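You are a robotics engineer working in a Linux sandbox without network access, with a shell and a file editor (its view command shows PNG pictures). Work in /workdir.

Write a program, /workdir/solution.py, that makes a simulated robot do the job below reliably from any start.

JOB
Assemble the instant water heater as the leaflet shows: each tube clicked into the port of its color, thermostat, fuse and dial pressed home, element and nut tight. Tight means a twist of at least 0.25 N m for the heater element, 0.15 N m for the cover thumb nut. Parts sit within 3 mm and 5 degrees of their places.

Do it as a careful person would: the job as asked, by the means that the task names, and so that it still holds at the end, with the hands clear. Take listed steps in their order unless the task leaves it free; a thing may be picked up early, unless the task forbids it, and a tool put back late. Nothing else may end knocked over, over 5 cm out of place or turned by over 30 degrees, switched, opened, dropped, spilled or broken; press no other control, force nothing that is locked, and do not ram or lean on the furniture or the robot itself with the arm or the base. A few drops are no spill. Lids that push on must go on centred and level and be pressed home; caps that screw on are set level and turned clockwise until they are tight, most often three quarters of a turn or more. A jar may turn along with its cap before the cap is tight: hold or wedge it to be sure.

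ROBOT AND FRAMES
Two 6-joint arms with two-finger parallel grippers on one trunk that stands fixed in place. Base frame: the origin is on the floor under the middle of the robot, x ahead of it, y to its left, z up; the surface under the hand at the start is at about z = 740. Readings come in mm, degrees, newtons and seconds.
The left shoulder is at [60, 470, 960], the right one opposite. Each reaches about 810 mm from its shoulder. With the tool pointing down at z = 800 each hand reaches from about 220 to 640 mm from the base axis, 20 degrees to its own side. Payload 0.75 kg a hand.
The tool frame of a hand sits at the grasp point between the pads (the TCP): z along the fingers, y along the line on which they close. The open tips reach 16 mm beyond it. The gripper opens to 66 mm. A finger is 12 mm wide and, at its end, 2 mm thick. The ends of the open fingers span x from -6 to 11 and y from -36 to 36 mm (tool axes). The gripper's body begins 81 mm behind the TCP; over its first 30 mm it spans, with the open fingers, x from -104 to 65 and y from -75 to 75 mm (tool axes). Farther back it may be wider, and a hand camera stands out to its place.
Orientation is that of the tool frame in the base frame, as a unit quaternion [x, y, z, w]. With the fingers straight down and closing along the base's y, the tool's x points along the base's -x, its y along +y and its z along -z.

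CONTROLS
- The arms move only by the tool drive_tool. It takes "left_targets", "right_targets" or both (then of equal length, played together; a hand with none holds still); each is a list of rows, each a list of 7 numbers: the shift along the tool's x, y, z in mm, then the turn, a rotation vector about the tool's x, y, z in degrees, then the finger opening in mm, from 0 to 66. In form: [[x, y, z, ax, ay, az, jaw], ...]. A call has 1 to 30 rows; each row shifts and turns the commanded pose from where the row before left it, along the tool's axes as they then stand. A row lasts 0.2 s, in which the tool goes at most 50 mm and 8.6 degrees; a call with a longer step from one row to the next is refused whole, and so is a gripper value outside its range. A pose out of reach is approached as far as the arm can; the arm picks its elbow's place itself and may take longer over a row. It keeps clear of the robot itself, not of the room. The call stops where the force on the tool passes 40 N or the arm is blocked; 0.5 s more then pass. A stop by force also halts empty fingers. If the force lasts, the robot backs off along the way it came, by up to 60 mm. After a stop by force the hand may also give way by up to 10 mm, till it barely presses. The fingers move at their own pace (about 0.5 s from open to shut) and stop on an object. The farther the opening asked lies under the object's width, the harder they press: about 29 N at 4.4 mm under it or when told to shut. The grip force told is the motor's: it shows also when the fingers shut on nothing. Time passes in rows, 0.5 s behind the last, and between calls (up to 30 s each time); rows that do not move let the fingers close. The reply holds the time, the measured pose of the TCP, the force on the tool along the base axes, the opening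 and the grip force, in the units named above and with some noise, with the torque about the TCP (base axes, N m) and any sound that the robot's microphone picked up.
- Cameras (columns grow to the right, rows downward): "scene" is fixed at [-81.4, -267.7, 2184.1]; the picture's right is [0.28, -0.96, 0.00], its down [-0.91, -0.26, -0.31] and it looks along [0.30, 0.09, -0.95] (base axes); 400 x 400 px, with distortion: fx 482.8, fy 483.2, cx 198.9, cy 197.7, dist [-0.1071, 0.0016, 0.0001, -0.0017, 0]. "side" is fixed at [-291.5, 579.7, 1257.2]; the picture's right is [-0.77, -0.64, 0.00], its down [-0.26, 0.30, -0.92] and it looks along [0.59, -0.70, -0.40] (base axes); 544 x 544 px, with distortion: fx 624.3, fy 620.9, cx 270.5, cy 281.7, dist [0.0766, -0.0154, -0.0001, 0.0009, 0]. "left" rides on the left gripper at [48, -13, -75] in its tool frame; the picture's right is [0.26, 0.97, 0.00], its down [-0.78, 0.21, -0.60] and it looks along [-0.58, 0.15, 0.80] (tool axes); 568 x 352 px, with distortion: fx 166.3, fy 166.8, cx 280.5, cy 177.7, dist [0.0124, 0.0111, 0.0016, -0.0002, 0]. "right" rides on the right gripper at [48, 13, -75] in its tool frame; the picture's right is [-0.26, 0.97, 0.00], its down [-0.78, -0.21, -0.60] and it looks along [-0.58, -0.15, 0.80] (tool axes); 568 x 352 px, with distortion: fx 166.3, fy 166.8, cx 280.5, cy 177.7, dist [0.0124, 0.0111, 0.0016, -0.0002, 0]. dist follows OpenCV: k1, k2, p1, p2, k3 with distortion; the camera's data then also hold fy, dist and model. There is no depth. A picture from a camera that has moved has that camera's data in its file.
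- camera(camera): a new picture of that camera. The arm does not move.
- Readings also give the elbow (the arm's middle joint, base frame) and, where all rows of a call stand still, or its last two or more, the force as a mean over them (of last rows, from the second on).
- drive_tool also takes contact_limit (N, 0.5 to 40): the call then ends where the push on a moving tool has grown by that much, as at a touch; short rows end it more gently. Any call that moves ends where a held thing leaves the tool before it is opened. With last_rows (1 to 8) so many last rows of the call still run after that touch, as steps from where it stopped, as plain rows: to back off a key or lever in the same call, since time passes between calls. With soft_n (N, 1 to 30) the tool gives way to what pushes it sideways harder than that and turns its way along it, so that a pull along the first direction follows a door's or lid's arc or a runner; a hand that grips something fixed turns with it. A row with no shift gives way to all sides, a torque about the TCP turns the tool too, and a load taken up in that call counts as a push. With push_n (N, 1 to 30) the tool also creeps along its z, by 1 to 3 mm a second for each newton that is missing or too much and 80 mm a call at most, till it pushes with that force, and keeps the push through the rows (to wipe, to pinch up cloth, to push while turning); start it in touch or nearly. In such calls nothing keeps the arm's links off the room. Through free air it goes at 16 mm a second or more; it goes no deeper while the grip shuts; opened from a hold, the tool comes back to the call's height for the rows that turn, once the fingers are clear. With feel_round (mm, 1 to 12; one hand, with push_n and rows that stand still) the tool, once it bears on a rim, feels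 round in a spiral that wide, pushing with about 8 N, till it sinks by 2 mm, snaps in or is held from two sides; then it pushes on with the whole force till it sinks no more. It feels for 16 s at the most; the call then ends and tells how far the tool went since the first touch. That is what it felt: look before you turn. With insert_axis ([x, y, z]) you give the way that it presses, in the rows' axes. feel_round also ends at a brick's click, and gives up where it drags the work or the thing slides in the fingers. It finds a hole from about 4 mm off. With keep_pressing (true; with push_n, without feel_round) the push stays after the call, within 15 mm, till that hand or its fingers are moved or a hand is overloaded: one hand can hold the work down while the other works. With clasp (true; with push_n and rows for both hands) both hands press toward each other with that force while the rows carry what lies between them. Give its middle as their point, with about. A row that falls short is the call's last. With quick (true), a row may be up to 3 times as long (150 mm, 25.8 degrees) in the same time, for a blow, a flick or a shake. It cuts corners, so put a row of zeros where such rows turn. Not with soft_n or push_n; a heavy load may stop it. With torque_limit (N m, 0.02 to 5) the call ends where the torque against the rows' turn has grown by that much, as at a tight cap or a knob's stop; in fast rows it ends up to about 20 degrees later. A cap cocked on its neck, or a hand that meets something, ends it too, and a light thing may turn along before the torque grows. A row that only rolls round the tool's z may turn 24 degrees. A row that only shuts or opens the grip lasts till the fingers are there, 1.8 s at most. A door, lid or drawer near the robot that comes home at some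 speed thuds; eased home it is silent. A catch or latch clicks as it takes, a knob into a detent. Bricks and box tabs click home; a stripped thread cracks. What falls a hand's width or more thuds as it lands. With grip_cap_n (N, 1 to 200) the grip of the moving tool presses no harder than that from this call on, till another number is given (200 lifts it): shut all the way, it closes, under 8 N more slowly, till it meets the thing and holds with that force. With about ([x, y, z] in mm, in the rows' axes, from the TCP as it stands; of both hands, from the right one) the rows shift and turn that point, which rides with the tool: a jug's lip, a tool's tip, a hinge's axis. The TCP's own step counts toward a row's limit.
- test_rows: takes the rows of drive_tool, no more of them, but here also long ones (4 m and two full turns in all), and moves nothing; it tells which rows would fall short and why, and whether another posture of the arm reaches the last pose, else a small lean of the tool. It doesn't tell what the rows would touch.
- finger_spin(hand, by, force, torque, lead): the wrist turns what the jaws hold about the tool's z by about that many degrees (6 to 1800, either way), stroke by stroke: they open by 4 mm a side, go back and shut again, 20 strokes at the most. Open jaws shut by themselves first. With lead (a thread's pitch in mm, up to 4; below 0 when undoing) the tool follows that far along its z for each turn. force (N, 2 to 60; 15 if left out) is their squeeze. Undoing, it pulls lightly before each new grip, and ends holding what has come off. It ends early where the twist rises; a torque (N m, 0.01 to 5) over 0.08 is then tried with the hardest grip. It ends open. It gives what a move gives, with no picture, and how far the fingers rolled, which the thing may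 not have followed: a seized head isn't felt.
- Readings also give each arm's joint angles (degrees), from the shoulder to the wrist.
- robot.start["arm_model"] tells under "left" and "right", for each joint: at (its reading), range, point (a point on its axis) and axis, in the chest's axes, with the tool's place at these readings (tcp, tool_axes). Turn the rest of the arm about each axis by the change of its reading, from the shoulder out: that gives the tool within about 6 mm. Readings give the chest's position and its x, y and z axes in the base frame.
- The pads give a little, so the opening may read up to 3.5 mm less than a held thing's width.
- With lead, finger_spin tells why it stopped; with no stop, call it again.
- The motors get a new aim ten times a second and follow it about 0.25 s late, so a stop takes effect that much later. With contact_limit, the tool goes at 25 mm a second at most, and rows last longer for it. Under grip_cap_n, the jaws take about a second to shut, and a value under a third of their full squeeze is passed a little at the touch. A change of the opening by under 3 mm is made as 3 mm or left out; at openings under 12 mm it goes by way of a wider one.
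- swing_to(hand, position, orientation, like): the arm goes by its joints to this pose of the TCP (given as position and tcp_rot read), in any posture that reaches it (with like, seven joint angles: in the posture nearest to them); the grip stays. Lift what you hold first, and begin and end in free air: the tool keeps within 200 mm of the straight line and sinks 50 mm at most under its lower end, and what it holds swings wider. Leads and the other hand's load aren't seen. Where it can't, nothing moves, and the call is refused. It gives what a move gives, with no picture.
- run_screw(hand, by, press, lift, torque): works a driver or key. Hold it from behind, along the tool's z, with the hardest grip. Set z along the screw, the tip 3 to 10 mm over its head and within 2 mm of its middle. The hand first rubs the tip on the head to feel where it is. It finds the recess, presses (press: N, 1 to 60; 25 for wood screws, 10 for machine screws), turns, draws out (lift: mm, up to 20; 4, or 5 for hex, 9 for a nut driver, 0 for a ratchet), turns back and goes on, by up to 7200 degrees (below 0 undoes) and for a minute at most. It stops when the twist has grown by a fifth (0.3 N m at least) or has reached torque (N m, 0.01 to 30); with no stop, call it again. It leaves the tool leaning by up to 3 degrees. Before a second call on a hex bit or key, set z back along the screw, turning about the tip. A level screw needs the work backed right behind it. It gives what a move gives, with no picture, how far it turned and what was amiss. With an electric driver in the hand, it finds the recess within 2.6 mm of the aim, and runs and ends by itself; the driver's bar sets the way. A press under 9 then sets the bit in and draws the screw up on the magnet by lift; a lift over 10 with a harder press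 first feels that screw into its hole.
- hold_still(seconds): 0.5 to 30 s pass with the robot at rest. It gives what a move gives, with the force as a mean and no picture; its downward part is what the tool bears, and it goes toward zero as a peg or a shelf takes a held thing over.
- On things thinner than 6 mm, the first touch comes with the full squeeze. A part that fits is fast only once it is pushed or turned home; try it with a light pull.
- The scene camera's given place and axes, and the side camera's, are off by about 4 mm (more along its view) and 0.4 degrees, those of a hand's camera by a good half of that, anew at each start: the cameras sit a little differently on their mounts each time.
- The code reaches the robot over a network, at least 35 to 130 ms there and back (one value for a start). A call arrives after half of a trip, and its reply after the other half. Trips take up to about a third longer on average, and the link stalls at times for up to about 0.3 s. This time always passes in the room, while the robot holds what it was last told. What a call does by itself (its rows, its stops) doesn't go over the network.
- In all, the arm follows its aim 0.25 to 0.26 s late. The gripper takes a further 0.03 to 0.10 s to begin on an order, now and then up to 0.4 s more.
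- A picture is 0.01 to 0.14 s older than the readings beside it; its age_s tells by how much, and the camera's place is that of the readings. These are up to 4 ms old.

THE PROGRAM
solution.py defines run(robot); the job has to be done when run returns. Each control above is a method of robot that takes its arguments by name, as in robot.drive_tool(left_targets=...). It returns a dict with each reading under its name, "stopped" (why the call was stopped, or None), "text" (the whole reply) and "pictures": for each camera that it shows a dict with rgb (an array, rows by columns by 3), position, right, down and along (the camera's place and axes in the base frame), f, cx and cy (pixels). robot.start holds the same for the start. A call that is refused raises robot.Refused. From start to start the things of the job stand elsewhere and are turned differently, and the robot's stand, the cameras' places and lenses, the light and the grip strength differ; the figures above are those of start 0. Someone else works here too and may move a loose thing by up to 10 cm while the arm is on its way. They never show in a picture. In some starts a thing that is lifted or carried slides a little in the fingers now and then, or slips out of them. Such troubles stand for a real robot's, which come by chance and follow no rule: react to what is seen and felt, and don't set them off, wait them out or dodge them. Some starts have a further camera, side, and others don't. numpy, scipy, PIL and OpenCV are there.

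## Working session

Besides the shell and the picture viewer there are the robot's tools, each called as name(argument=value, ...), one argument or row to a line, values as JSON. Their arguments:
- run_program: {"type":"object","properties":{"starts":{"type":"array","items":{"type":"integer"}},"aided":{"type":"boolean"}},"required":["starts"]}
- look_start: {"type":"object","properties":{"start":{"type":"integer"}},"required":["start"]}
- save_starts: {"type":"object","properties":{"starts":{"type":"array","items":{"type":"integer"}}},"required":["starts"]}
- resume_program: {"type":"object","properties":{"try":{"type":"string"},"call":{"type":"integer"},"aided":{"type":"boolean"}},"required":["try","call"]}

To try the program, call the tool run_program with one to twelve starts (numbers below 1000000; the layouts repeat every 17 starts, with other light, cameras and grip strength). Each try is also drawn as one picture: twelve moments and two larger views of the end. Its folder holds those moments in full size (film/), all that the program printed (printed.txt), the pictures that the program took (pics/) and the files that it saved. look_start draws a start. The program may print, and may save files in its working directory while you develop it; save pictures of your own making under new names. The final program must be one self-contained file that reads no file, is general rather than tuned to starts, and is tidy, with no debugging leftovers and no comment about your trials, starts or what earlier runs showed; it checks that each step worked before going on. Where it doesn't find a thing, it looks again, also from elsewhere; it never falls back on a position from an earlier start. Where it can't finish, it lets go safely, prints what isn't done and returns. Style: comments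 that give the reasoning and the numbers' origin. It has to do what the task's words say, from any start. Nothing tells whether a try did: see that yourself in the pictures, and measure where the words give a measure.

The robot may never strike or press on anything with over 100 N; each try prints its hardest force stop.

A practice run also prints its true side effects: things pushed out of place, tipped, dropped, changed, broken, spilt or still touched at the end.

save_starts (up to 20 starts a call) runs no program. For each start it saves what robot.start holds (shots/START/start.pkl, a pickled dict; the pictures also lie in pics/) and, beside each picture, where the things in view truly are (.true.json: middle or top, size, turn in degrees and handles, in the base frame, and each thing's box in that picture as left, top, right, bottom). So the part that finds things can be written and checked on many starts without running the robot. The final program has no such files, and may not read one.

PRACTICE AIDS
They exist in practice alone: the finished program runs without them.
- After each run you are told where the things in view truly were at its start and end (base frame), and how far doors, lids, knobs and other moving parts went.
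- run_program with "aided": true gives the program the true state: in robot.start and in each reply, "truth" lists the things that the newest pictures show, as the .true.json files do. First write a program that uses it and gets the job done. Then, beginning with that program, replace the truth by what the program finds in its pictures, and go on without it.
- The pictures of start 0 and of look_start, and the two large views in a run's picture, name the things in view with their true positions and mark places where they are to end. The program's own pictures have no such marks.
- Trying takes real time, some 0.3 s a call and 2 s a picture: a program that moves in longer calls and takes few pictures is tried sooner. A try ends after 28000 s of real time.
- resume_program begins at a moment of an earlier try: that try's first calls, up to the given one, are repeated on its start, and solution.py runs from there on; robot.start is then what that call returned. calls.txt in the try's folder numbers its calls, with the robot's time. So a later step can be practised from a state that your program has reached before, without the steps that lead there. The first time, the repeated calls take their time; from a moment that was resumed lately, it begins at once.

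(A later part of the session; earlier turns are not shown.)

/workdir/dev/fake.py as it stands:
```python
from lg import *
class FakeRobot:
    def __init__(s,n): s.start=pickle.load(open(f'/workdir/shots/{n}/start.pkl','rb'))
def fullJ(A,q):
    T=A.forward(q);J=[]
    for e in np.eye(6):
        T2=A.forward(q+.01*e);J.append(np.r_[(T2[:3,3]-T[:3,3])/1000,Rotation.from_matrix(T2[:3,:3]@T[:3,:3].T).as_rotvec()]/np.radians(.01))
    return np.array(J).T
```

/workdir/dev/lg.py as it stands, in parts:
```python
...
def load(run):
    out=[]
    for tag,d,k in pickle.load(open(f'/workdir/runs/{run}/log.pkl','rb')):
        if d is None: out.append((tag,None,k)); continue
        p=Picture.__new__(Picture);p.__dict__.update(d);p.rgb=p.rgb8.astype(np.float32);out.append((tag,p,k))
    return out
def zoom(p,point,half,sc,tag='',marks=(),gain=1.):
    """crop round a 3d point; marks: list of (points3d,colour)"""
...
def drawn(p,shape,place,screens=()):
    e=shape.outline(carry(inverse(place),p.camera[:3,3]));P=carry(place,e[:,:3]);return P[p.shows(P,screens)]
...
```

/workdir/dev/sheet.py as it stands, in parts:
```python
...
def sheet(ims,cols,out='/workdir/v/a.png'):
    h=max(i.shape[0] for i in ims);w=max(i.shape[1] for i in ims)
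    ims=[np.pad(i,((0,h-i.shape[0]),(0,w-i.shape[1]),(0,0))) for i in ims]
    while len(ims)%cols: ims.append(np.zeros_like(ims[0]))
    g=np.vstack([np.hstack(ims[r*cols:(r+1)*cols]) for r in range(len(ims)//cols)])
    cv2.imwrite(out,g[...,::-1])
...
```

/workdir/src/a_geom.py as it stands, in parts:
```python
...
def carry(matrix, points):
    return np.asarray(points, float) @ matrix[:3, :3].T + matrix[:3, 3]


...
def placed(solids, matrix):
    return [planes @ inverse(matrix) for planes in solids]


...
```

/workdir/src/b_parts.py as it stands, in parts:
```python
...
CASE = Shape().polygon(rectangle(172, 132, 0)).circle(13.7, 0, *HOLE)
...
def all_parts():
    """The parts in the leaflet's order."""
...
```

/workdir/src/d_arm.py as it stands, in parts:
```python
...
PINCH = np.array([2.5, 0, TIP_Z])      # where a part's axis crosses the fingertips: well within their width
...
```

run_program(
  starts=[12],
  aided=true,
)

```text
start 12: the program ran to its end; ended at 406 s after 195 calls; force stops 0; side effects: none; picture: runs/010_start12/film.png
truly, at the start (base frame, mm): instant heater case middle [369.0, -122.0, 839.0], turned -114.0 degrees; heater gasket middle [345.0, 223.0, 748.0], turned -89.0 degrees; port collet middle [401.0, -320.0, 751.0], turned -86.0 degrees; port collet middle [406.0, -390.0, 751.0], turned -86.0 degrees; port collet middle [411.0, -460.0, 751.0], turned -86.0 degrees; wiring cover middle [535.0, 155.0, 768.0], turned -89.0 degrees; heater element middle [351.0, 83.0, 790.0], turned -89.0 degrees; thermostat middle [350.0, 153.0, 766.0], turned -89.0 degrees; thermal fuse middle [420.0, 224.0, 752.0], turned -89.0 degrees; cover thumb nut middle [323.0, -346.0, 750.0], turned -86.0 degrees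; thermostat dial middle [330.0, -445.0, 751.0], turned -86.0 degrees; blue inlet tube middle [501.0, -313.0, 794.0], turned -86.0 degrees; white vent tube middle [506.0, -383.0, 794.0], turned -86.0 degrees; red outlet tube middle [511.0, -452.0, 794.0], turned -86.0 degrees; tube tray middle [426.0, -388.0, 757.0], turned -86.0 degrees; heater tray middle [450.0, 154.0, 778.0], turned -89.0 degrees
truly, at the end (base frame, mm): instant heater case middle [369.0, -122.0, 839.0], turned -114.0 degrees; heater gasket middle [345.0, 223.0, 748.0], turned -89.0 degrees; port collet middle [401.0, -320.0, 751.0], turned -86.0 degrees; port collet middle [407.0, -390.0, 751.0], turned -86.0 degrees; port collet middle [436.0, -92.0, 892.0], turned 48.0 degrees; wiring cover middle [535.0, 155.0, 768.0], turned -89.0 degrees; heater element middle [351.0, 83.0, 790.0], turned -89.0 degrees; thermostat middle [350.0, 153.0, 766.0], turned -89.0 degrees; thermal fuse middle [420.0, 224.0, 752.0], turned -89.0 degrees; cover thumb nut middle [323.0, -346.0, 750.0], turned -86.0 degrees; thermostat dial middle [331.0, -445.0, 751.0], turned -86.0 degrees; blue inlet tube middle [502.0, -312.0, 794.0], turned -86.0 degrees; white vent tube middle [412.0, -142.0, 929.0], turned -56.0 degrees; red outlet tube middle [390.0, -192.0, 930.0], turned -32.0 degrees; tube tray middle [427.0, -388.0, 757.0], turned -86.0 degrees; heater tray middle [450.0, 154.0, 778.0], turned -89.0 degrees
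4]), array([0.3 , 2.31])) [-3.5, -3.0, 30.3]
 seen (array([ 0.21,  0.09, -0.04]), array([0.48, 3.21]))
collet for the white port 20.3 0 104 74
TROUBLE the fingers shut to 0 mm on the collet for the white port
collet for the red port 20.2 0 -95 71
TROUBLE the fingers shut to 0 mm on the collet for the red port
white tube 0.7 0 12 44
 held True [   2.51   -0.44   95.54 -134.8   117.93   -0.85] (array([ 0.19,  0.5 , 36.82]), array([0.2 , 1.46]))
 near [ 0.91  1.12 -0.01] (array([ 1.1 , -0.26, 22.08]), array([-0.6 ,  0.12]))
 lined [-0.38 -0.48 -0.13]
 dipped (array([ 0.35,  0.13, 13.53]), array([-0.96, -0.65]))
 push 2 (array([-0.38,  0.57,  9.12]), array([-0.88, -0.57])) [1.5, 2.2, 3.1]
 push 2 (array([-1.47,  0.88,  6.32]), array([-0.88, -0.41])) [-0.7, 0.2, 3.0]
 push 4 (array([-0.93,  0.63, -0.37]), array([-0.96, -0.65])) [-4.4, -4.4, 3.9]
 push 4 (array([-0.88,  0.44, -0.35]), array([-1.04, -0.73])) [-5.9, -5.6, 2.8]
   ! 299 heard: snap
 push 8 (array([-1.  ,  0.82, -1.45]), array([-1.04, -0.89])) [0.5, 0.7, 13.4]
 push 8 (array([-1.  ,  0.82, -1.45]), array([-1.04, -0.89])) [-2.7, -1.6, 14.4]
 push 14 (array([-1.03,  1.02, -1.55]), array([-1.04, -1.06])) [2.4, 3.2, 23.3]
 push 20 (array([-0.83,  1.21, -1.55]), array([-1.04, -1.22])) [-9.3, -7.5, 21.8]
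 push 26 (array([-0.07,  1.12, -4.74]), array([-1.12, -1.62])) [-3.8, -3.1, 27.6]
 seen (array([ 0.34, -0.25, -3.03]), array([-1.72, -2.11]))
red tube 0.7 0 3 41
 held True [   1.37   -0.18   91.45 -125.35  128.06   -1.49] (array([ 3.13, -0.08, 33.66]), array([1.29, 2.02]))
 near [-0.4  -0.76  0.05] (array([-1.38,  0.31, 23.9 ]), array([-0.11,  0.45]))
 lined [-0.97 -1.04 -0.11]
 dipped (array([-1.86, -0.34, 15.74]), array([-0.78, -0.34]))
 push 2 (array([-3.6 ,  0.29, 10.65]), array([-0.77, -0.18])) [3.2, 2.2, 2.8]
 push 2 (array([-6.01,  1.22,  8.36]), array([-0.68,  0.22])) [0.8, 0.7, 3.8]
 push 4 (array([-6.38,  1.79,  2.56]), array([-0.67,  0.22])) [1.5, 1.1, 8.1]
 push 4 (array([-6.97,  2.26,  2.45]), array([-0.59,  0.3 ])) [3.1, 2.3, 10.4]
 push 8 (array([-8.12,  3.16,  2.35]), array([-0.41,  0.78])) [-0.1, 1.3, 17.0]
 push 8 (array([-8.26,  3.22,  2.25]), array([-0.41,  0.78])) [0.9, 1.2, 15.5]
 push 14 (array([-9.99,  4.11,  2.27]), array([-0.32,  1.19])) [0.1, 1.1, 21.1]
 push 20 (array([-11.46,   4.85,   1.68]), array([-0.15,  1.5 ])) [-4.2, -3.6, 22.2]
 push 26 (array([-12.54,   5.83,  -0.21]), array([-0.05,  1.75])) [1.9, 3.2, 28.5]
 seen (array([-9.29,  4.88,  2.03]), array([-0.11, -0.23]))
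```

```bash
cd /workdir && head -14 runs/010_start12/printed.txt; cat > dev/vw.py <<'EOF'
from fake import *
KN={p.name:p.kind for p in all_parts()}
def view(run,sel=None,half=90,sc=2.1,cols=4,out='/workdir/v/a.png',marks=True):
    ims=[]
    for i,(tag,p,k) in enumerate(load(run)):
        if p is None or (sel and not sel(i,tag,k)): continue
        mk=[];scr=[]
        if k.get('place') is not None and k.get('name'):
            sh=KN[k['name']].shape;mk.append((drawn(p,sh,k['place']),(0,255,0)));scr=placed(sh.solids,k['place'])
        if k.get('case') is not None: mk.append((drawn(p,CASE,k['case'],scr),(255,0,255)))
        ims.append(zoom(p,carry(p.tool,[0,0,22]),half,sc,f"{i} {tag} {k.get('name')}"[:34],mk if marks else (),1.2))
    sheet(ims,cols,out)
if __name__=='__main__': view(sys.argv[1])
EOF
python3 dev/vw.py 010_start12
```

```text
offsets [ 0.   -0.28 -0.25  2.85 -0.26 -0.34] [ 0.    0.01 -0.01] [-0.63 -1.38 -4.17 -0.33  0.14  0.22] [ 364.48 -115.37  880.35] -113.6
collet for the blue port 19.7 0 -72 61
 held True [  2.17  -0.08  24.78 -20.77 177.87   0.64] (array([-0.18, -1.75, 24.93]), array([1.16, 2.2 ]))
 near [ 0.83  0.42 -0.06] (array([ 0.07, -0.37, 11.11]), array([0.46, 2.76]))
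 lined [ 0.07 -0.16  0.05]
 dipped (array([0.48, 0.05, 1.15]), array([0.25, 2.05]))
 push 3 (array([0.51, 0.02, 1.06]), array([0.18, 1.96])) [1.5, 3.8, 5.8]
 push 8 (array([0.52, 0.24, 0.96]), array([0.18, 1.96])) [-5.8, -5.8, 13.5]
 push 14 (array([0.46, 0.34, 0.85]), array([0.29, 2.31])) [-3.6, -4.0, 19.8]
 push 20 (array([ 0.1 ,  0.42, -1.24]), array([0.29, 2.31])) [0.0, 0.6, 24.9]
 push 26 (array([ 0.09,  0.43, -2.24]), array([0.3 , 2.31])) [-3.5, -3.0, 30.3]
 seen (array([ 0.21,  0.09, -0.04]), array([0.48, 3.21]))
collet for the white port 20.3 0 104 74
TROUBLE the fingers shut to 0 mm on the collet for the white port
```

View /workdir/v/a.png

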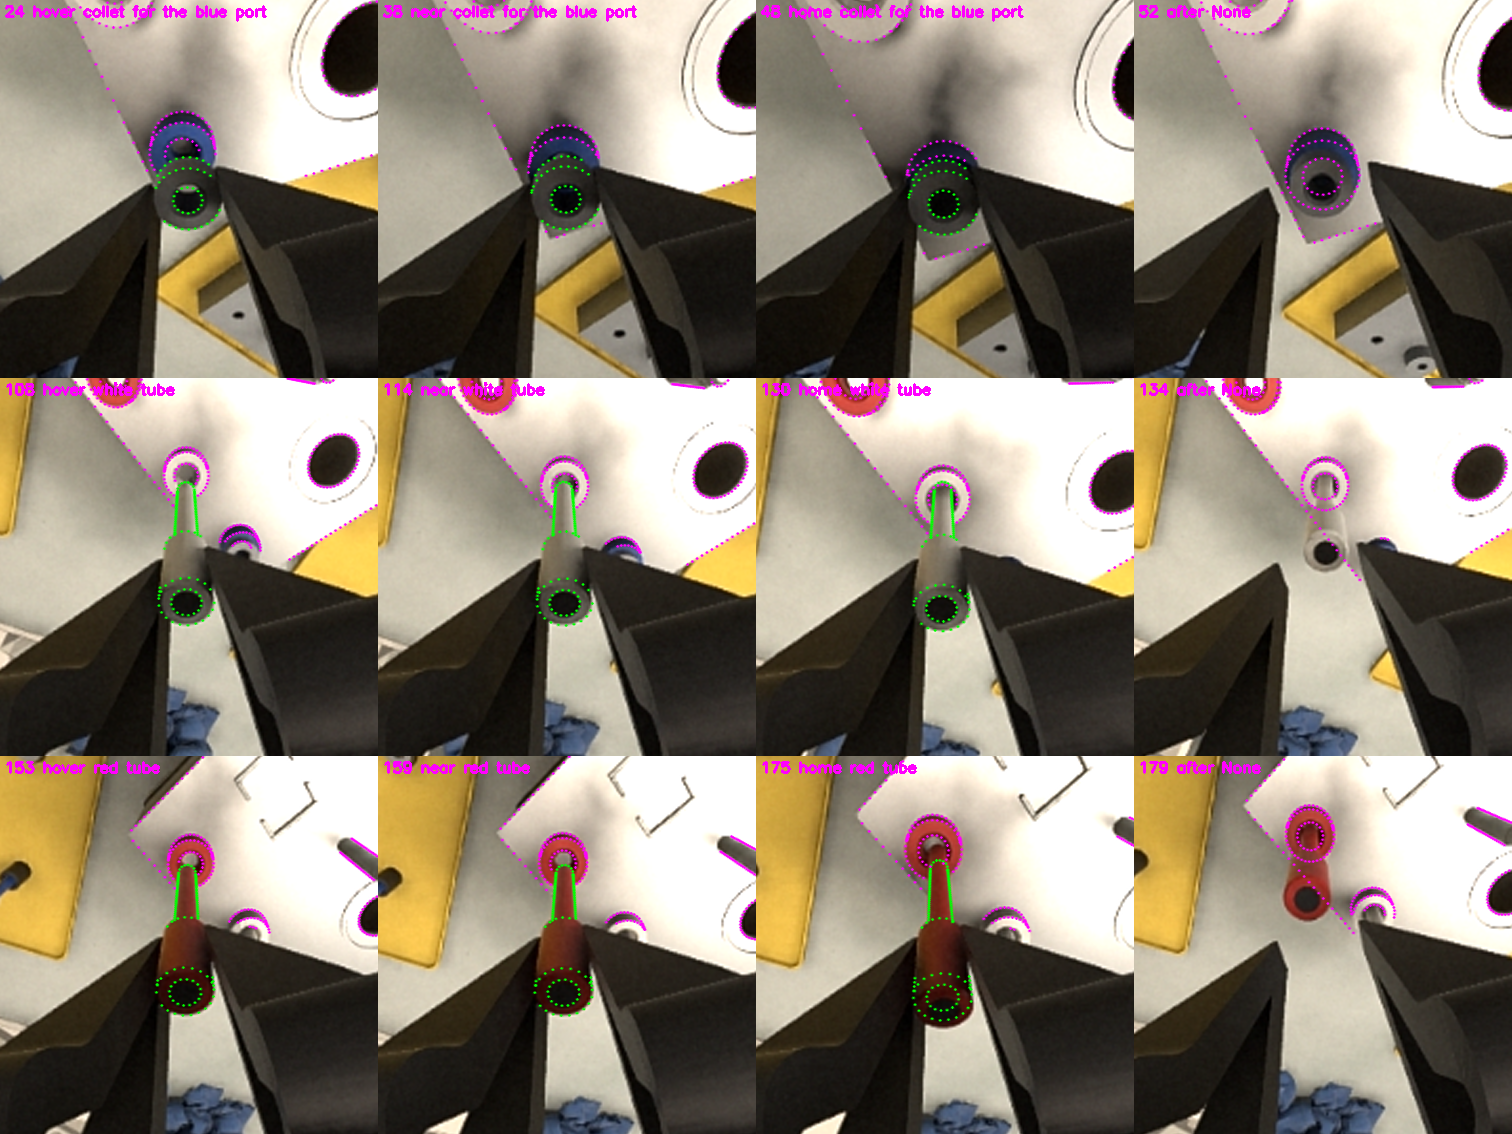

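```bash
cd /workdir && cat > dev/t1.py <<'EOF'
from fake import *
L=load('010_start12')
for i,(tag,p,k) in enumerate(L):
    if p is None and (53<=i<=80 or 105<=i<=122 or 150<=i<=166):
        e=k['q']-k['goal'] if k['goal'] is not None and np.size(k['goal'])==6 else (np.r_[k['q'][1]-k['goal']] if k['goal'] is not None else None)
        print(i,tag.ljust(6),'err',e,'moved',k['q']-k['q0'],'tip',np.round(carry(k['tool'],PINCH),1),k['open'])
print(L[60][2]['lead'],L[160][2]['lead'])
EOF
python3 dev/t1.py
```

```text
53 follow err [ 0.04  0.16 -0.34  0.05  0.02 -0.07] moved [ 0.04 -6.08 -0.34  0.05  0.02 -0.07] tip [433.4 -81.2 961.6] 37.6
54 follow err [-0.01  0.38  0.19 -0.44  0.08  0.5 ] moved [-31.49 -43.54  65.82  -0.81 -49.14 -73.79] tip [ 456.9 -370.2  974.2] 37.6
55 follow err [-0.21  0.53 -0.29 -0.05 -0.22  0.  ] moved [-0.2  28.61 -0.48  0.39 -0.3  -0.5 ] tip [ 419.9 -380.3  778.3] 37.6
56 dip    err [0.61] moved [ 0.05  4.23 -0.23  0.21  0.16 -0.04] tip [ 407.5 -383.3  752.3] 37.6
57 dip    err [0.6] moved [ 0.06 -0.2  -0.24 -0.08  0.53  0.28] tip [ 408.  -383.   754.3] 37.6
58 dip    err [0.26] moved [-0.02 -0.03  0.02  0.03 -0.41 -0.13] tip [ 409.5 -382.7  754.4] 37.6
59 nudge  err [-0.05  0.1  -0.7   0.07 -0.14 -0.38] moved [-0.05  0.1  -0.7  -0.35  0.13 -0.27] tip [ 414.3 -382.6  756.1] 37.6
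60 nudge  err [-0.01 -0.   -0.52 -0.26  0.02  0.22] moved [-0.01 -0.   -0.52 -0.18  1.29  0.43] tip [ 413.7 -383.2  757.8] 37.6
61 nudge  err [-0.09  0.01 -0.51  0.42  0.27 -0.41] moved [-0.09  0.01 -0.51  0.7   1.1  -0.66] tip [ 413.3 -382.2  759.4] 37.6
62 nudge  err [ 0.01  0.1  -0.6  -0.06 -0.2   0.45] moved [ 0.01  0.1  -0.6  -0.26  0.36  0.61] tip [ 416.3 -382.   760.7] 37.6
63 nudge  err [-0.04  0.03 -0.44  0.13 -0.11 -0.02] moved [-0.04  0.03 -0.44  0.17  1.05 -0.44] tip [ 415.7 -382.   762. ] 37.6
64 grip   err None moved [-0.01 -0.04  0.05 -0.25  0.01  0.02] tip [ 415.6 -382.7  762.1] 0.0
65 grip   err None moved [ 0.    0.03 -0.07 -0.07  0.3  -0.11] tip [ 415.  -383.   762.1] 49.8
66 follow err [ 0.04  0.35 -0.63  0.04  0.3  -0.17] moved [ 0.04 -3.96 -1.27  0.05  5.25 -0.18] tip [ 417.4 -382.   792.2] 49.8
67 follow err [ 0.06  0.24  0.03 -0.29  0.23  0.1 ] moved [  0.06 -26.33   0.03  -0.29   0.23   0.1 ] tip [ 451.8 -373.7  972.3] 37.8
68 follow err [-0.    0.26  0.33 -0.3  -0.05 -0.05] moved [ 10.26   0.98   1.08   0.06  -7.75 209.81] tip [ 445.8 -292.   972.3] 37.8
69 follow err [-0.25  0.4  -0.85  0.02  0.35 -0.05] moved [-0.25 27.21 -1.17  0.32  0.4   0.  ] tip [ 415.4 -307.   781.1] 37.8
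70 nudge  err [-0.03 -0.11 -0.34 -0.1   0.15  0.17] moved [-0.03 -0.11 -0.34 -0.31  0.43  0.11] tip [ 417.7 -307.2  783.2] 37.8
71 nudge  err [-0.17  0.04 -0.39  0.17  0.13 -0.75] moved [-0.17  0.04 -0.39  0.36  0.52 -1.02] tip [ 418.6 -307.1  784.3] 37.8
72 nudge  err [-0.15  0.08 -0.57  0.    0.18  0.19] moved [-0.15  0.08 -0.57  0.29  0.68  0.42] tip [ 420.2 -306.8  785.9] 37.8
73 nudge  err [-0.15 -0.01 -0.54  0.04 -0.24 -0.16] moved [-0.15 -0.01 -0.54  0.44  0.5  -0.81] tip [ 422.1 -305.8  787.9] 37.8
74 nudge  err [-0.15  0.06 -0.65 -0.04  0.04  0.2 ] moved [-0.15  0.06 -0.65  0.3   1.14 -0.07] tip [ 422.7 -305.9  789.9] 37.8
75 dip    err [0.33] moved [-0.03  5.48 -0.01 -0.28 -0.18 -0.01] tip [ 407.1 -313.7  752.7] 37.8
76 dip    err [0.31] moved [-0.02 -0.44  0.03  0.34  0.12 -0.2 ] tip [ 407.7 -312.7  755.5] 37.8
77 dip    err [0.3] moved [-0.04  0.41 -0.   -0.24  0.02 -0.01] tip [ 406.6 -314.1  752.8] 37.8
78 dip    err [0.28] moved [-0.02 -0.48  0.    0.19 -0.21  0.16] tip [ 408.8 -312.8  755.9] 37.8
79 dip    err [-0.05] moved [ 0.06  0.11 -0.06 -0.27  0.13  0.02] tip [ 408.5 -313.2  755.4] 37.8
80 nudge  err [-0.06  0.01 -0.38 -0.24 -0.19  0.32] moved [-0.06  0.01 -0.38  0.6   0.99 -0.44] tip [ 407.3 -312.5  756.7] 37.8
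105 follow err [-0.13 -0.65  0.72  0.05 -0.4  -0.09] moved [ 31.26  14.04 -22.14   0.04  21.77  -0.1 ] tip [ 405.  -139.5 1040.9] 12.6
106 follow err [-0.1  -0.72  0.8   0.13 -0.51 -0.17] moved [ 0.03  5.17  0.09  0.08 -0.11 -0.08] tip [ 408.6 -135.4  997. ] 12.6
107 settle err [-0.1  -0.72  0.8   0.13 -0.51 -0.17] moved [ 0.03  5.17  0.09  0.08 -0.11 -0.08] tip [ 408.6 -135.4  997. ] 12.6
109 nudge  err [-0.02  0.07  0.02 -0.1   0.15  0.07] moved [-0.02  0.07  0.02  0.01 -0.21  0.21] tip [ 409.1 -135.3  996.3] 12.6
110 nudge  err [-0.01 -0.05  0.01 -0.05 -0.19 -0.05] moved [-0.01 -0.05  0.01  0.09 -0.36 -0.15] tip [ 409.9 -134.2  996.8] 12.6
111 nudge  err [ 0.08 -0.04  0.07 -0.23 -0.02  0.18] moved [ 0.08 -0.04  0.07 -0.17  0.17  0.23] tip [ 409.2 -134.8  996.7] 12.6
112 nudge  err [-0.01  0.08  0.27  0.06 -0.24 -0.01] moved [-0.01  0.08  0.27  0.15 -0.29 -0.1 ] tip [ 409.  -134.3  994.6] 12.6
113 dip    err [0.11] moved [-0.03  1.41 -0.08  0.02  0.27 -0.01] tip [ 409.1 -134.5  983.2] 12.6
115 nudge  err [ 0.01  0.19 -0.37  0.11  0.65 -0.12] moved [ 0.01  0.19 -0.37  0.14  0.37 -0.11] tip [ 408.6 -134.5  983.4] 12.6
116 nudge  err [-0.01 -0.06 -0.12  0.09 -0.22  0.01] moved [-0.01 -0.06 -0.12 -0.04 -0.54  0.14] tip [ 410.5 -133.   984.5] 12.6
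117 nudge  err [ 0.02 -0.07  0.11  0.11 -0.26  0.04] moved [ 0.02 -0.07  0.11  0.04  0.07  0.02] tip [ 409.8 -133.2  984.5] 12.6
118 nudge  err [-0.06  0.07 -0.11  0.02  0.17  0.06] moved [-0.06  0.07 -0.11 -0.13  0.33  0.04] tip [ 409.8 -134.5  984.5] 12.6
119 nudge  err [ 0.04 -0.08  0.13 -0.05 -0.23 -0.09] moved [ 0.04 -0.08  0.13  0.02 -0.31 -0.21] tip [ 410.  -133.7  984.5] 12.6
120 dip    err [0.17] moved [-0.04  1.22 -0.07 -0.    0.08 -0.02] tip [ 410.5 -133.7  974.5] 12.6
121 ease   err None moved [ 0.01  0.1   0.67 -0.04 -0.88  0.04] tip [ 411.  -133.3  970.1] 12.6
122 ease   err None moved [-0.02  0.11  0.35  0.06 -0.61 -0.01] tip [ 411.7 -132.6  967.3] 12.6
150 follow err [-0.34 -0.47  1.23  0.02 -0.37 -0.04] moved [37.24  2.78 -6.1   0.23 16.39 -0.14] tip [ 375.2 -197.9 1069.7] 12.4
151 follow err [ 0.1  -0.71  1.54 -0.25 -0.49  0.06] moved [ 0.43 10.59  0.31 -0.28 -0.12  0.1 ] tip [ 383.  -188.2  989.7] 12.4
152 settle err [ 0.1  -0.71  1.54 -0.25 -0.49  0.06] moved [ 0.43 10.59  0.31 -0.28 -0.12  0.1 ] tip [ 383.  -188.2  989.7] 12.4
154 follow err [-0.19  0.36 -0.2   0.13 -0.12 -0.22] moved [-0.14  1.6  -2.33  0.31  1.09 -0.09] tip [ 387.9 -184.1  990.2] 12.4
155 settle err [-0.19  0.36 -0.2   0.13 -0.12 -0.22] moved [-0.14  1.6  -2.33  0.31  1.09 -0.09] tip [ 387.9 -184.1  990.2] 12.4
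156 nudge  err [-0.04  0.03 -0.15  0.04  0.32 -0.07] moved [-0.04  0.03 -0.15  0.2   0.65 -0.08] tip [ 386.2 -185.   990.7] 12.4
157 nudge  err [ 0.02 -0.01 -0.19 -0.1   0.17  0.11] moved [ 0.02 -0.01 -0.19 -0.08 -0.01  0.13] tip [ 386.9 -184.6  991.8] 12.4
158 dip    err [-0.19] moved [-0.08  1.37  0.1   0.33 -0.26 -0.08] tip [ 387.4 -183.3  980.9] 12.4
160 nudge  err [-0.03  0.03 -0.21  0.12  0.13 -0.04] moved [-0.03  0.03 -0.21  0.06  0.29 -0.08] tip [ 387.2 -183.6  981.8] 12.4
161 nudge  err [ 0.04  0.03 -0.05 -0.09 -0.48  0.17] moved [ 0.04  0.03 -0.05 -0.16 -0.41  0.17] tip [ 388.7 -182.7  981.8] 12.4
162 nudge  err [ 0.01 -0.02 -0.05  0.04  0.36 -0.11] moved [ 0.01 -0.02 -0.05  0.07  0.9  -0.24] tip [ 386.1 -184.5  982.3] 12.4
163 nudge  err [ 0.   -0.11 -0.03 -0.22  0.07 -0.09] moved [ 0.   -0.11 -0.03 -0.27 -0.25  0.03] tip [ 387.5 -184.6  983.3] 12.4
164 nudge  err [-0.02  0.09 -0.11  0.07 -0.17 -0.14] moved [-0.02  0.09 -0.11  0.28 -0.21 -0.05] tip [ 387.9 -183.1  983.1] 12.4
165 dip    err [-0.28] moved [-0.07  1.24  0.18  0.29 -0.3   0.04] tip [ 388.1 -182.2  972.8] 12.4
166 ease   err None moved [-0.02  0.35  0.45  0.06 -0.95 -0.1 ] tip [ 389.3 -181.   967.7] 12.4
[-0.09 -0.48 -0.99  0.2   0.49 -0.02] [ 0.26 -0.54 -1.7   0.06  1.05  0.17]
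```

```bash
cd /workdir && ls -la . src dev && wc -l src/*.py dev/*.py && cat src/a_geom.py src/b_parts.py
```

```text
.:
total 88
drwxr-xr-x 10 agent agent  4096 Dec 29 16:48 .
drwxr-xr-x 22 root  root   4096 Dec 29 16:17 ..
drwxr-xr-x  2 agent agent  4096 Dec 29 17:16 __pycache__
drwxr-xr-x  2 agent agent  4096 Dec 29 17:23 dev
drwxr-xr-x  2 agent agent  4096 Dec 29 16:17 pics
drwxr-xr-x 14 agent agent  4096 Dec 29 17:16 runs
drwxr-xr-x 19 agent agent  4096 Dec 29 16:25 shots
-rw-r--r--  1 agent agent 47005 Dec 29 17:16 solution.py
drwxr-xr-x  2 agent agent  4096 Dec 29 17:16 src
drwxr-xr-x  3 agent agent  4096 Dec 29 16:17 start0
drwxr-xr-x  2 agent agent  4096 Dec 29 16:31 v

dev:
total 107980
drwxr-xr-x  2 agent agent      4096 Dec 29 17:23 .
drwxr-xr-x 10 agent agent      4096 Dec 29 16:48 ..
-rw-r--r--  1 agent agent       641 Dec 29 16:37 an1.py
-rw-r--r--  1 agent agent      1135 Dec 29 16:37 an2.py
-rw-r--r--  1 agent agent      1620 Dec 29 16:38 an3.py
-rw-r--r--  1 agent agent      3238 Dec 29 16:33 ba_case.py
-rw-r--r--  1 agent agent 110390728 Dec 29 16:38 case_ba.pkl
-rw-r--r--  1 agent agent     41173 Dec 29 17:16 core.py
-rw-r--r--  1 agent agent      2691 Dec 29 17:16 dbg.py
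-rw-r--r--  1 agent agent      3141 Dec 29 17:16 exp.py
-rw-r--r--  1 agent agent       352 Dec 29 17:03 fake.py
-rw-r--r--  1 agent agent      2950 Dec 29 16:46 fing.py
-rw-r--r--  1 agent agent      7080 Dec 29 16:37 fit0.py
-rw-r--r--  1 agent agent       907 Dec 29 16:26 geo.py
-rw-r--r--  1 agent agent      2417 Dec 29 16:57 gfit.py
-rw-r--r--  1 agent agent      1113 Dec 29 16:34 kin0.py
-rw-r--r--  1 agent agent       970 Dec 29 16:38 lay.py
-rw-r--r--  1 agent agent      1510 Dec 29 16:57 lg.py
-rw-r--r--  1 agent agent      1765 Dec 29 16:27 lib0.py
-rwxr-xr-x  1 agent agent       224 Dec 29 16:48 mk.sh
-rw-r--r--  1 agent agent     42842 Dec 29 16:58 obs12.pkl
-rw-r--r--  1 agent agent      1292 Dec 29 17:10 sheet.py
-rw-r--r--  1 agent agent       439 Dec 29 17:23 t1.py
-rw-r--r--  1 agent agent       723 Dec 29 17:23 vw.py

src:
total 56
drwxr-xr-x  2 agent agent  4096 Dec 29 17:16 .
drwxr-xr-x 10 agent agent  4096 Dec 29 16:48 ..
-rw-r--r--  1 agent agent  6628 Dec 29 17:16 a_geom.py
-rw-r--r--  1 agent agent  3504 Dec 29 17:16 b_parts.py
-rw-r--r--  1 agent agent  6021 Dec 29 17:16 c_see.py
-rw-r--r--  1 agent agent 15174 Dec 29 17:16 d_arm.py
-rw-r--r--  1 agent agent  9846 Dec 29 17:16 f_hands.py
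   184 src/a_geom.py
    66 src/b_parts.py
   114 src/c_see.py
   280 src/d_arm.py
   205 src/f_hands.py
    14 dev/an1.py
    22 dev/an2.py
    34 dev/an3.py
    43 dev/ba_case.py
   849 dev/core.py
    56 dev/dbg.py
    53 dev/exp.py
     8 dev/fake.py
    45 dev/fing.py
   113 dev/fit0.py
    18 dev/geo.py
    35 dev/gfit.py
    22 dev/kin0.py
    15 dev/lay.py
    27 dev/lg.py
    32 dev/lib0.py
    19 dev/sheet.py
     7 dev/t1.py
    13 dev/vw.py
  2274 total
import itertools

import cv2
import numpy as np
from scipy.optimize import least_squares
from scipy.spatial import ConvexHull
from scipy.spatial.transform import Rotation


class Trouble(Exception):
    """A step did not work; the text says what was seen or felt."""


class Stopped(Trouble):
    """The robot ended a move early."""


# ---------------------------------------------------------------- poses
# Poses are 4 x 4 matrices in mm; angles are in degrees throughout.

def pose(axes=np.eye(3), origin=(0, 0, 0)):
    matrix = np.eye(4)
    matrix[:3, :3], matrix[:3, 3] = axes, origin
    return matrix


def inverse(matrix):
    return pose(matrix[:3, :3].T, -matrix[:3, :3].T @ matrix[:3, 3])


def carry(matrix, points):
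    return np.asarray(points, float) @ matrix[:3, :3].T + matrix[:3, 3]


def about_y(angle):
    c, s = np.cos(np.radians(angle)), np.sin(np.radians(angle))
    return np.array([[c, 0, s], [0, 1, 0], [-s, 0, c]])


def about_z(angle):
    c, s = np.cos(np.radians(angle)), np.sin(np.radians(angle))
    return np.array([[c, -s, 0], [s, c, 0], [0, 0, 1]])


def upright(origin, yaw=0):
    return pose(about_z(yaw), origin)


def shifted(matrix, x=0, y=0, z=0):
    return pose(matrix[:3, :3], matrix[:3, 3] + [x, y, z])


def from_twist(twist):
    """The pose of a shift and a rotation vector."""
    return pose(cv2.Rodrigues(np.radians(np.array(twist[3:], float)))[0], twist[:3])


def to_twist(matrix):
    return np.r_[matrix[:3, 3], Rotation.from_matrix(matrix[:3, :3]).as_rotvec(degrees=True)]


def heading(vector):
    return np.degrees(np.arctan2(vector[1], vector[0]))


def wrapped(angle, period=360):
    return (angle + period / 2) % period - period / 2


def tool_axes(yaw, lean=0):
    """Fingers down with the camera on the side opposite to `yaw`; `lean` swings the
    fingertips toward `yaw`. The closing line stays level, so a held part stays upright."""
    return about_z(yaw) @ about_y(180 - lean)


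# ---------------------------------------------------------------- shapes

def ring(radius, z, x=0, y=0, count=None, start=0):
    """Points round a level circle, about 2 mm apart unless a count is given."""
    count = count or int(np.clip(np.pi * radius, 16, 48))
    angles = np.radians(start + np.arange(count) * 360 / count)
    return np.c_[x + radius * np.cos(angles), y + radius * np.sin(angles), np.full(count, z)]


def rectangle(length, width, z, x=0, y=0):
    return np.array([[x + a * length / 2, y + b * width / 2, z] for a, b in ((1, 1), (-1, 1), (-1, -1), (1, -1))])


def segment(start, end, spacing=2.0):
    """Points and directions along a straight edge, clear of its corners."""
    start, way = np.array(start, float), np.subtract(end, start)
    length = np.linalg.norm(way)
    count = int(np.clip(length / spacing, 2, 40))
    shares = (np.arange(count) + 1) / (count + 1)
    return np.c_[start + shares[:, None] * way, np.tile(way / length, (count, 1))]


def solid(points):
    """The convex hull of points as planes (normal, offset); inside is negative."""
    return np.unique(ConvexHull(points).equations.round(6), axis=0)


def box(length, width, foot, top, x=0, y=0):
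    return solid(np.r_[rectangle(length, width, foot, x, y), rectangle(length, width, top, x, y)])


def clearance(points, solids):
    """The least distance of the points from the solids (never too large)."""
    return min((points @ planes[:, :3].T + planes[:, 3]).max(1).min() for planes in solids)


def placed(solids, matrix):
    return [planes @ inverse(matrix) for planes in solids]


def screened(points, eye, solids, margin):
    """Which points have one of the solids, grown by `margin`, between them and the eye."""
    hidden = np.zeros(len(points), bool)
    for planes in solids:
        height = points @ planes[:, :3].T + planes[:, 3] - margin
        slope = (eye - points) @ planes[:, :3].T
        crossing = -height / np.where(np.abs(slope) < 1e-9, 1e-9, slope)
        enters = np.where(slope < 0, crossing, 0).max(1)
        leaves = np.where(slope >= 0, crossing, 1).min(1)
        hidden |= np.maximum(enters, 0) < np.minimum(leaves, 1)
    return hidden


class Shape:
    """A thing's edges (to measure it), solids (what it hides) and colours (to find it)."""

    def __init__(self):
        self.edges = np.zeros((0, 6))
        self.drums, self.solids, self.patches = [], [], []
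        self.corners = np.zeros((0, 3))

    def circle(self, radius, z, x=0, y=0):
        points = ring(radius, z, x, y)
        tangents = np.cross([0, 0, 1], points - [x, y, z]) / radius
        self.edges = np.r_[self.edges, np.c_[points, tangents]]
        return self

    def polygon(self, corners):
        sides = [segment(a, b) for a, b in zip(corners, np.roll(corners, -1, 0))]
        self.edges = np.vstack([self.edges] + sides)
        return self

    def drum(self, radius, foot, top, x=0, y=0, rims=(True, True)):
        """An upright cylinder; `rims` tells whether its foot and its top show as edges."""
        for z in itertools.compress((foot, top), rims):
            self.circle(radius, z, x, y)
        self.drums.append((radius, foot, top, x, y))
        return self.hull(np.r_[ring(radius, foot, x, y, 20), ring(radius, top, x, y, 20)])

    def prism(self, corners, foot, with_foot=True):
        below = corners * [1, 1, 0] + [0, 0, foot]
        self.polygon(corners)
        if with_foot:
            self.polygon(below)
            self.edges = np.vstack([self.edges] + [segment(a, b) for a, b in zip(corners, below)])
        return self.hull(np.r_[corners, below])

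    def hull(self, corners):
        self.solids.append(solid(corners))
        self.corners = np.r_[self.corners, corners]
        return self

    def patch(self, colour, points, present=True):
        """Points that have this colour, or (just outside the thing) that have not."""
        self.patches.append((colour, np.array(points, float), present))
        return self

    def outline(self, eye):
        """The edge points, with their directions, that the thing shows to this eye."""
        edges = [self.edges]
        for radius, foot, top, x, y in self.drums:
            towards = eye[:2] - [x, y]
            if np.hypot(*towards) > 2 * radius and top - foot > 4:
                spread = np.degrees(np.arccos(radius / np.hypot(*towards)))
                for side in (-spread, spread):
                    low = ring(radius, foot, x, y, 1, heading(towards) + side)[0]
                    edges.append(segment(low, low + [0, 0, top - foot]))
        edges = np.vstack(edges)
        return edges[~screened(edges[:, :3], eye, self.solids, -0.15)]


# ---------------------------------------------------------------- the things
# Sizes are measured in close-up pictures. A part's frame is the middle of its foot, the
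# case's frame the middle of its top plate, with the ports along +y.
PORTS = {"blue": (-55, 48), "white": (0, 48), "red": (55, 48)}
HOLE, STUD, BRACKET, FUSE_RING = (-47, -20), (6, -20), (52, -5), (52, -43)
TABLE, TRAY, PLATE = 740, 744, 882
STAND_TOP, STAND_FRONT = 828, 195

CASE = Shape().polygon(rectangle(172, 132, 0)).circle(13.7, 0, *HOLE)
CASE.drum(4, 0, 47, *STUD, rims=(False, False)).circle(3.1, 57.5, *STUD)
for _port in PORTS.values():
    CASE.drum(12, 0, 11.8, *_port).circle(6.4, 11.8, *_port)
CASE_BULK = [box(174, 134, TABLE - PLATE, 0), box(8, 8, 0, 58, *STUD), box(134, 24, 0, 12, 0, 48)]


class Kind:
    """A sort of part.

    width: between the pads; grip: the fingertips' height over its foot; draw: how far it is
    lifted straight out of its holder; turns: the ways the pads may lie on it (None: any);
    symmetry: the turn after which it fits its seat again (None: any).
    """

    def __init__(self, shape, width, grip, draw=6, turns=None, symmetry=None):
        self.shape, self.width, self.grip, self.draw = shape, width, grip, draw
        self.turns, self.symmetry = turns, symmetry


GASKET = Kind(Shape().drum(21, 0, 8).circle(14.4, 8), width=42, grip=3)
ELEMENT = Kind(Shape().prism(ring(22, 83, count=8), 70).circle(11.9, 86),
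               width=40.6, grip=73.5, draw=80, turns=np.arange(22.5, 360, 45))
THERMOSTAT = Kind(Shape().prism(rectangle(29.8, 21.7, 20), 0).drum(4.1, 20, 36).drum(3, 36, 45, rims=(False, True)),
                  width=22, grip=7, turns=(0, 180), symmetry=180)
FUSE = Kind(Shape().drum(7.4, 0, 16, rims=(False, True)).circle(7.9, 0), width=15, grip=7)
COLLET = Kind(Shape().drum(9.9, 6, 14).circle(4.2, 14), width=20, grip=8.2, draw=12)
COVER = Kind(Shape().prism(rectangle(162, 86, 35, -6), 0).drum(15, 35, 49).circle(4.8, 49)
             .circle(5.3, 35, 46, 15).polygon(rectangle(52.5, 36, 35, -52.3)),
             width=30, grip=38.5, turns=np.arange(0, 360, 15), symmetry=360)
NUT = Kind(Shape().drum(12, 0, 12).circle(3.3, 12), width=24, grip=4)
DIAL = Kind(Shape().drum(14.9, 0, 13, rims=(True, False)).circle(14.1, 14).circle(10.9, 14).circle(8, 14), width=30, grip=4)
TUBE = Kind(Shape().drum(7, 70, 100).circle(3.85, 100).drum(4.05, 0, 70, rims=(True, False)), width=14, grip=76, draw=40)


class Part:
    """One part. Its seat lies at `spot` on the case, its foot `home` above the plate when it is
    in; it first meets the seat `entry` higher. `place` is where it was last seen."""

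    def __init__(self, name, kind, spot, home, entry, colour=None):
        self.name, self.kind, self.colour = name, kind, colour
        self.seat, self.entry = upright((*spot, home)), entry
        self.place, self.fitted = None, False


def all_parts():
    """The parts in the leaflet's order."""
    return [Part("gasket", GASKET, HOLE, 0, 1),
            Part("element", ELEMENT, HOLE, -62, 70),
            Part("thermostat", THERMOSTAT, BRACKET, 0, 3),
            Part("fuse", FUSE, FUSE_RING, 0, 3),
            *[Part(f"collet for the {colour} port", COLLET, spot, 6, 6) for colour, spot in PORTS.items()],
            Part("cover", COVER, STUD, 0, 24),
            Part("thumb nut", NUT, STUD, 49, 8.5),
            Part("dial", DIAL, BRACKET, 36, 9),
            *[Part(f"{colour} tube", TUBE, spot, 0, 20, colour) for colour, spot in PORTS.items()]]
```

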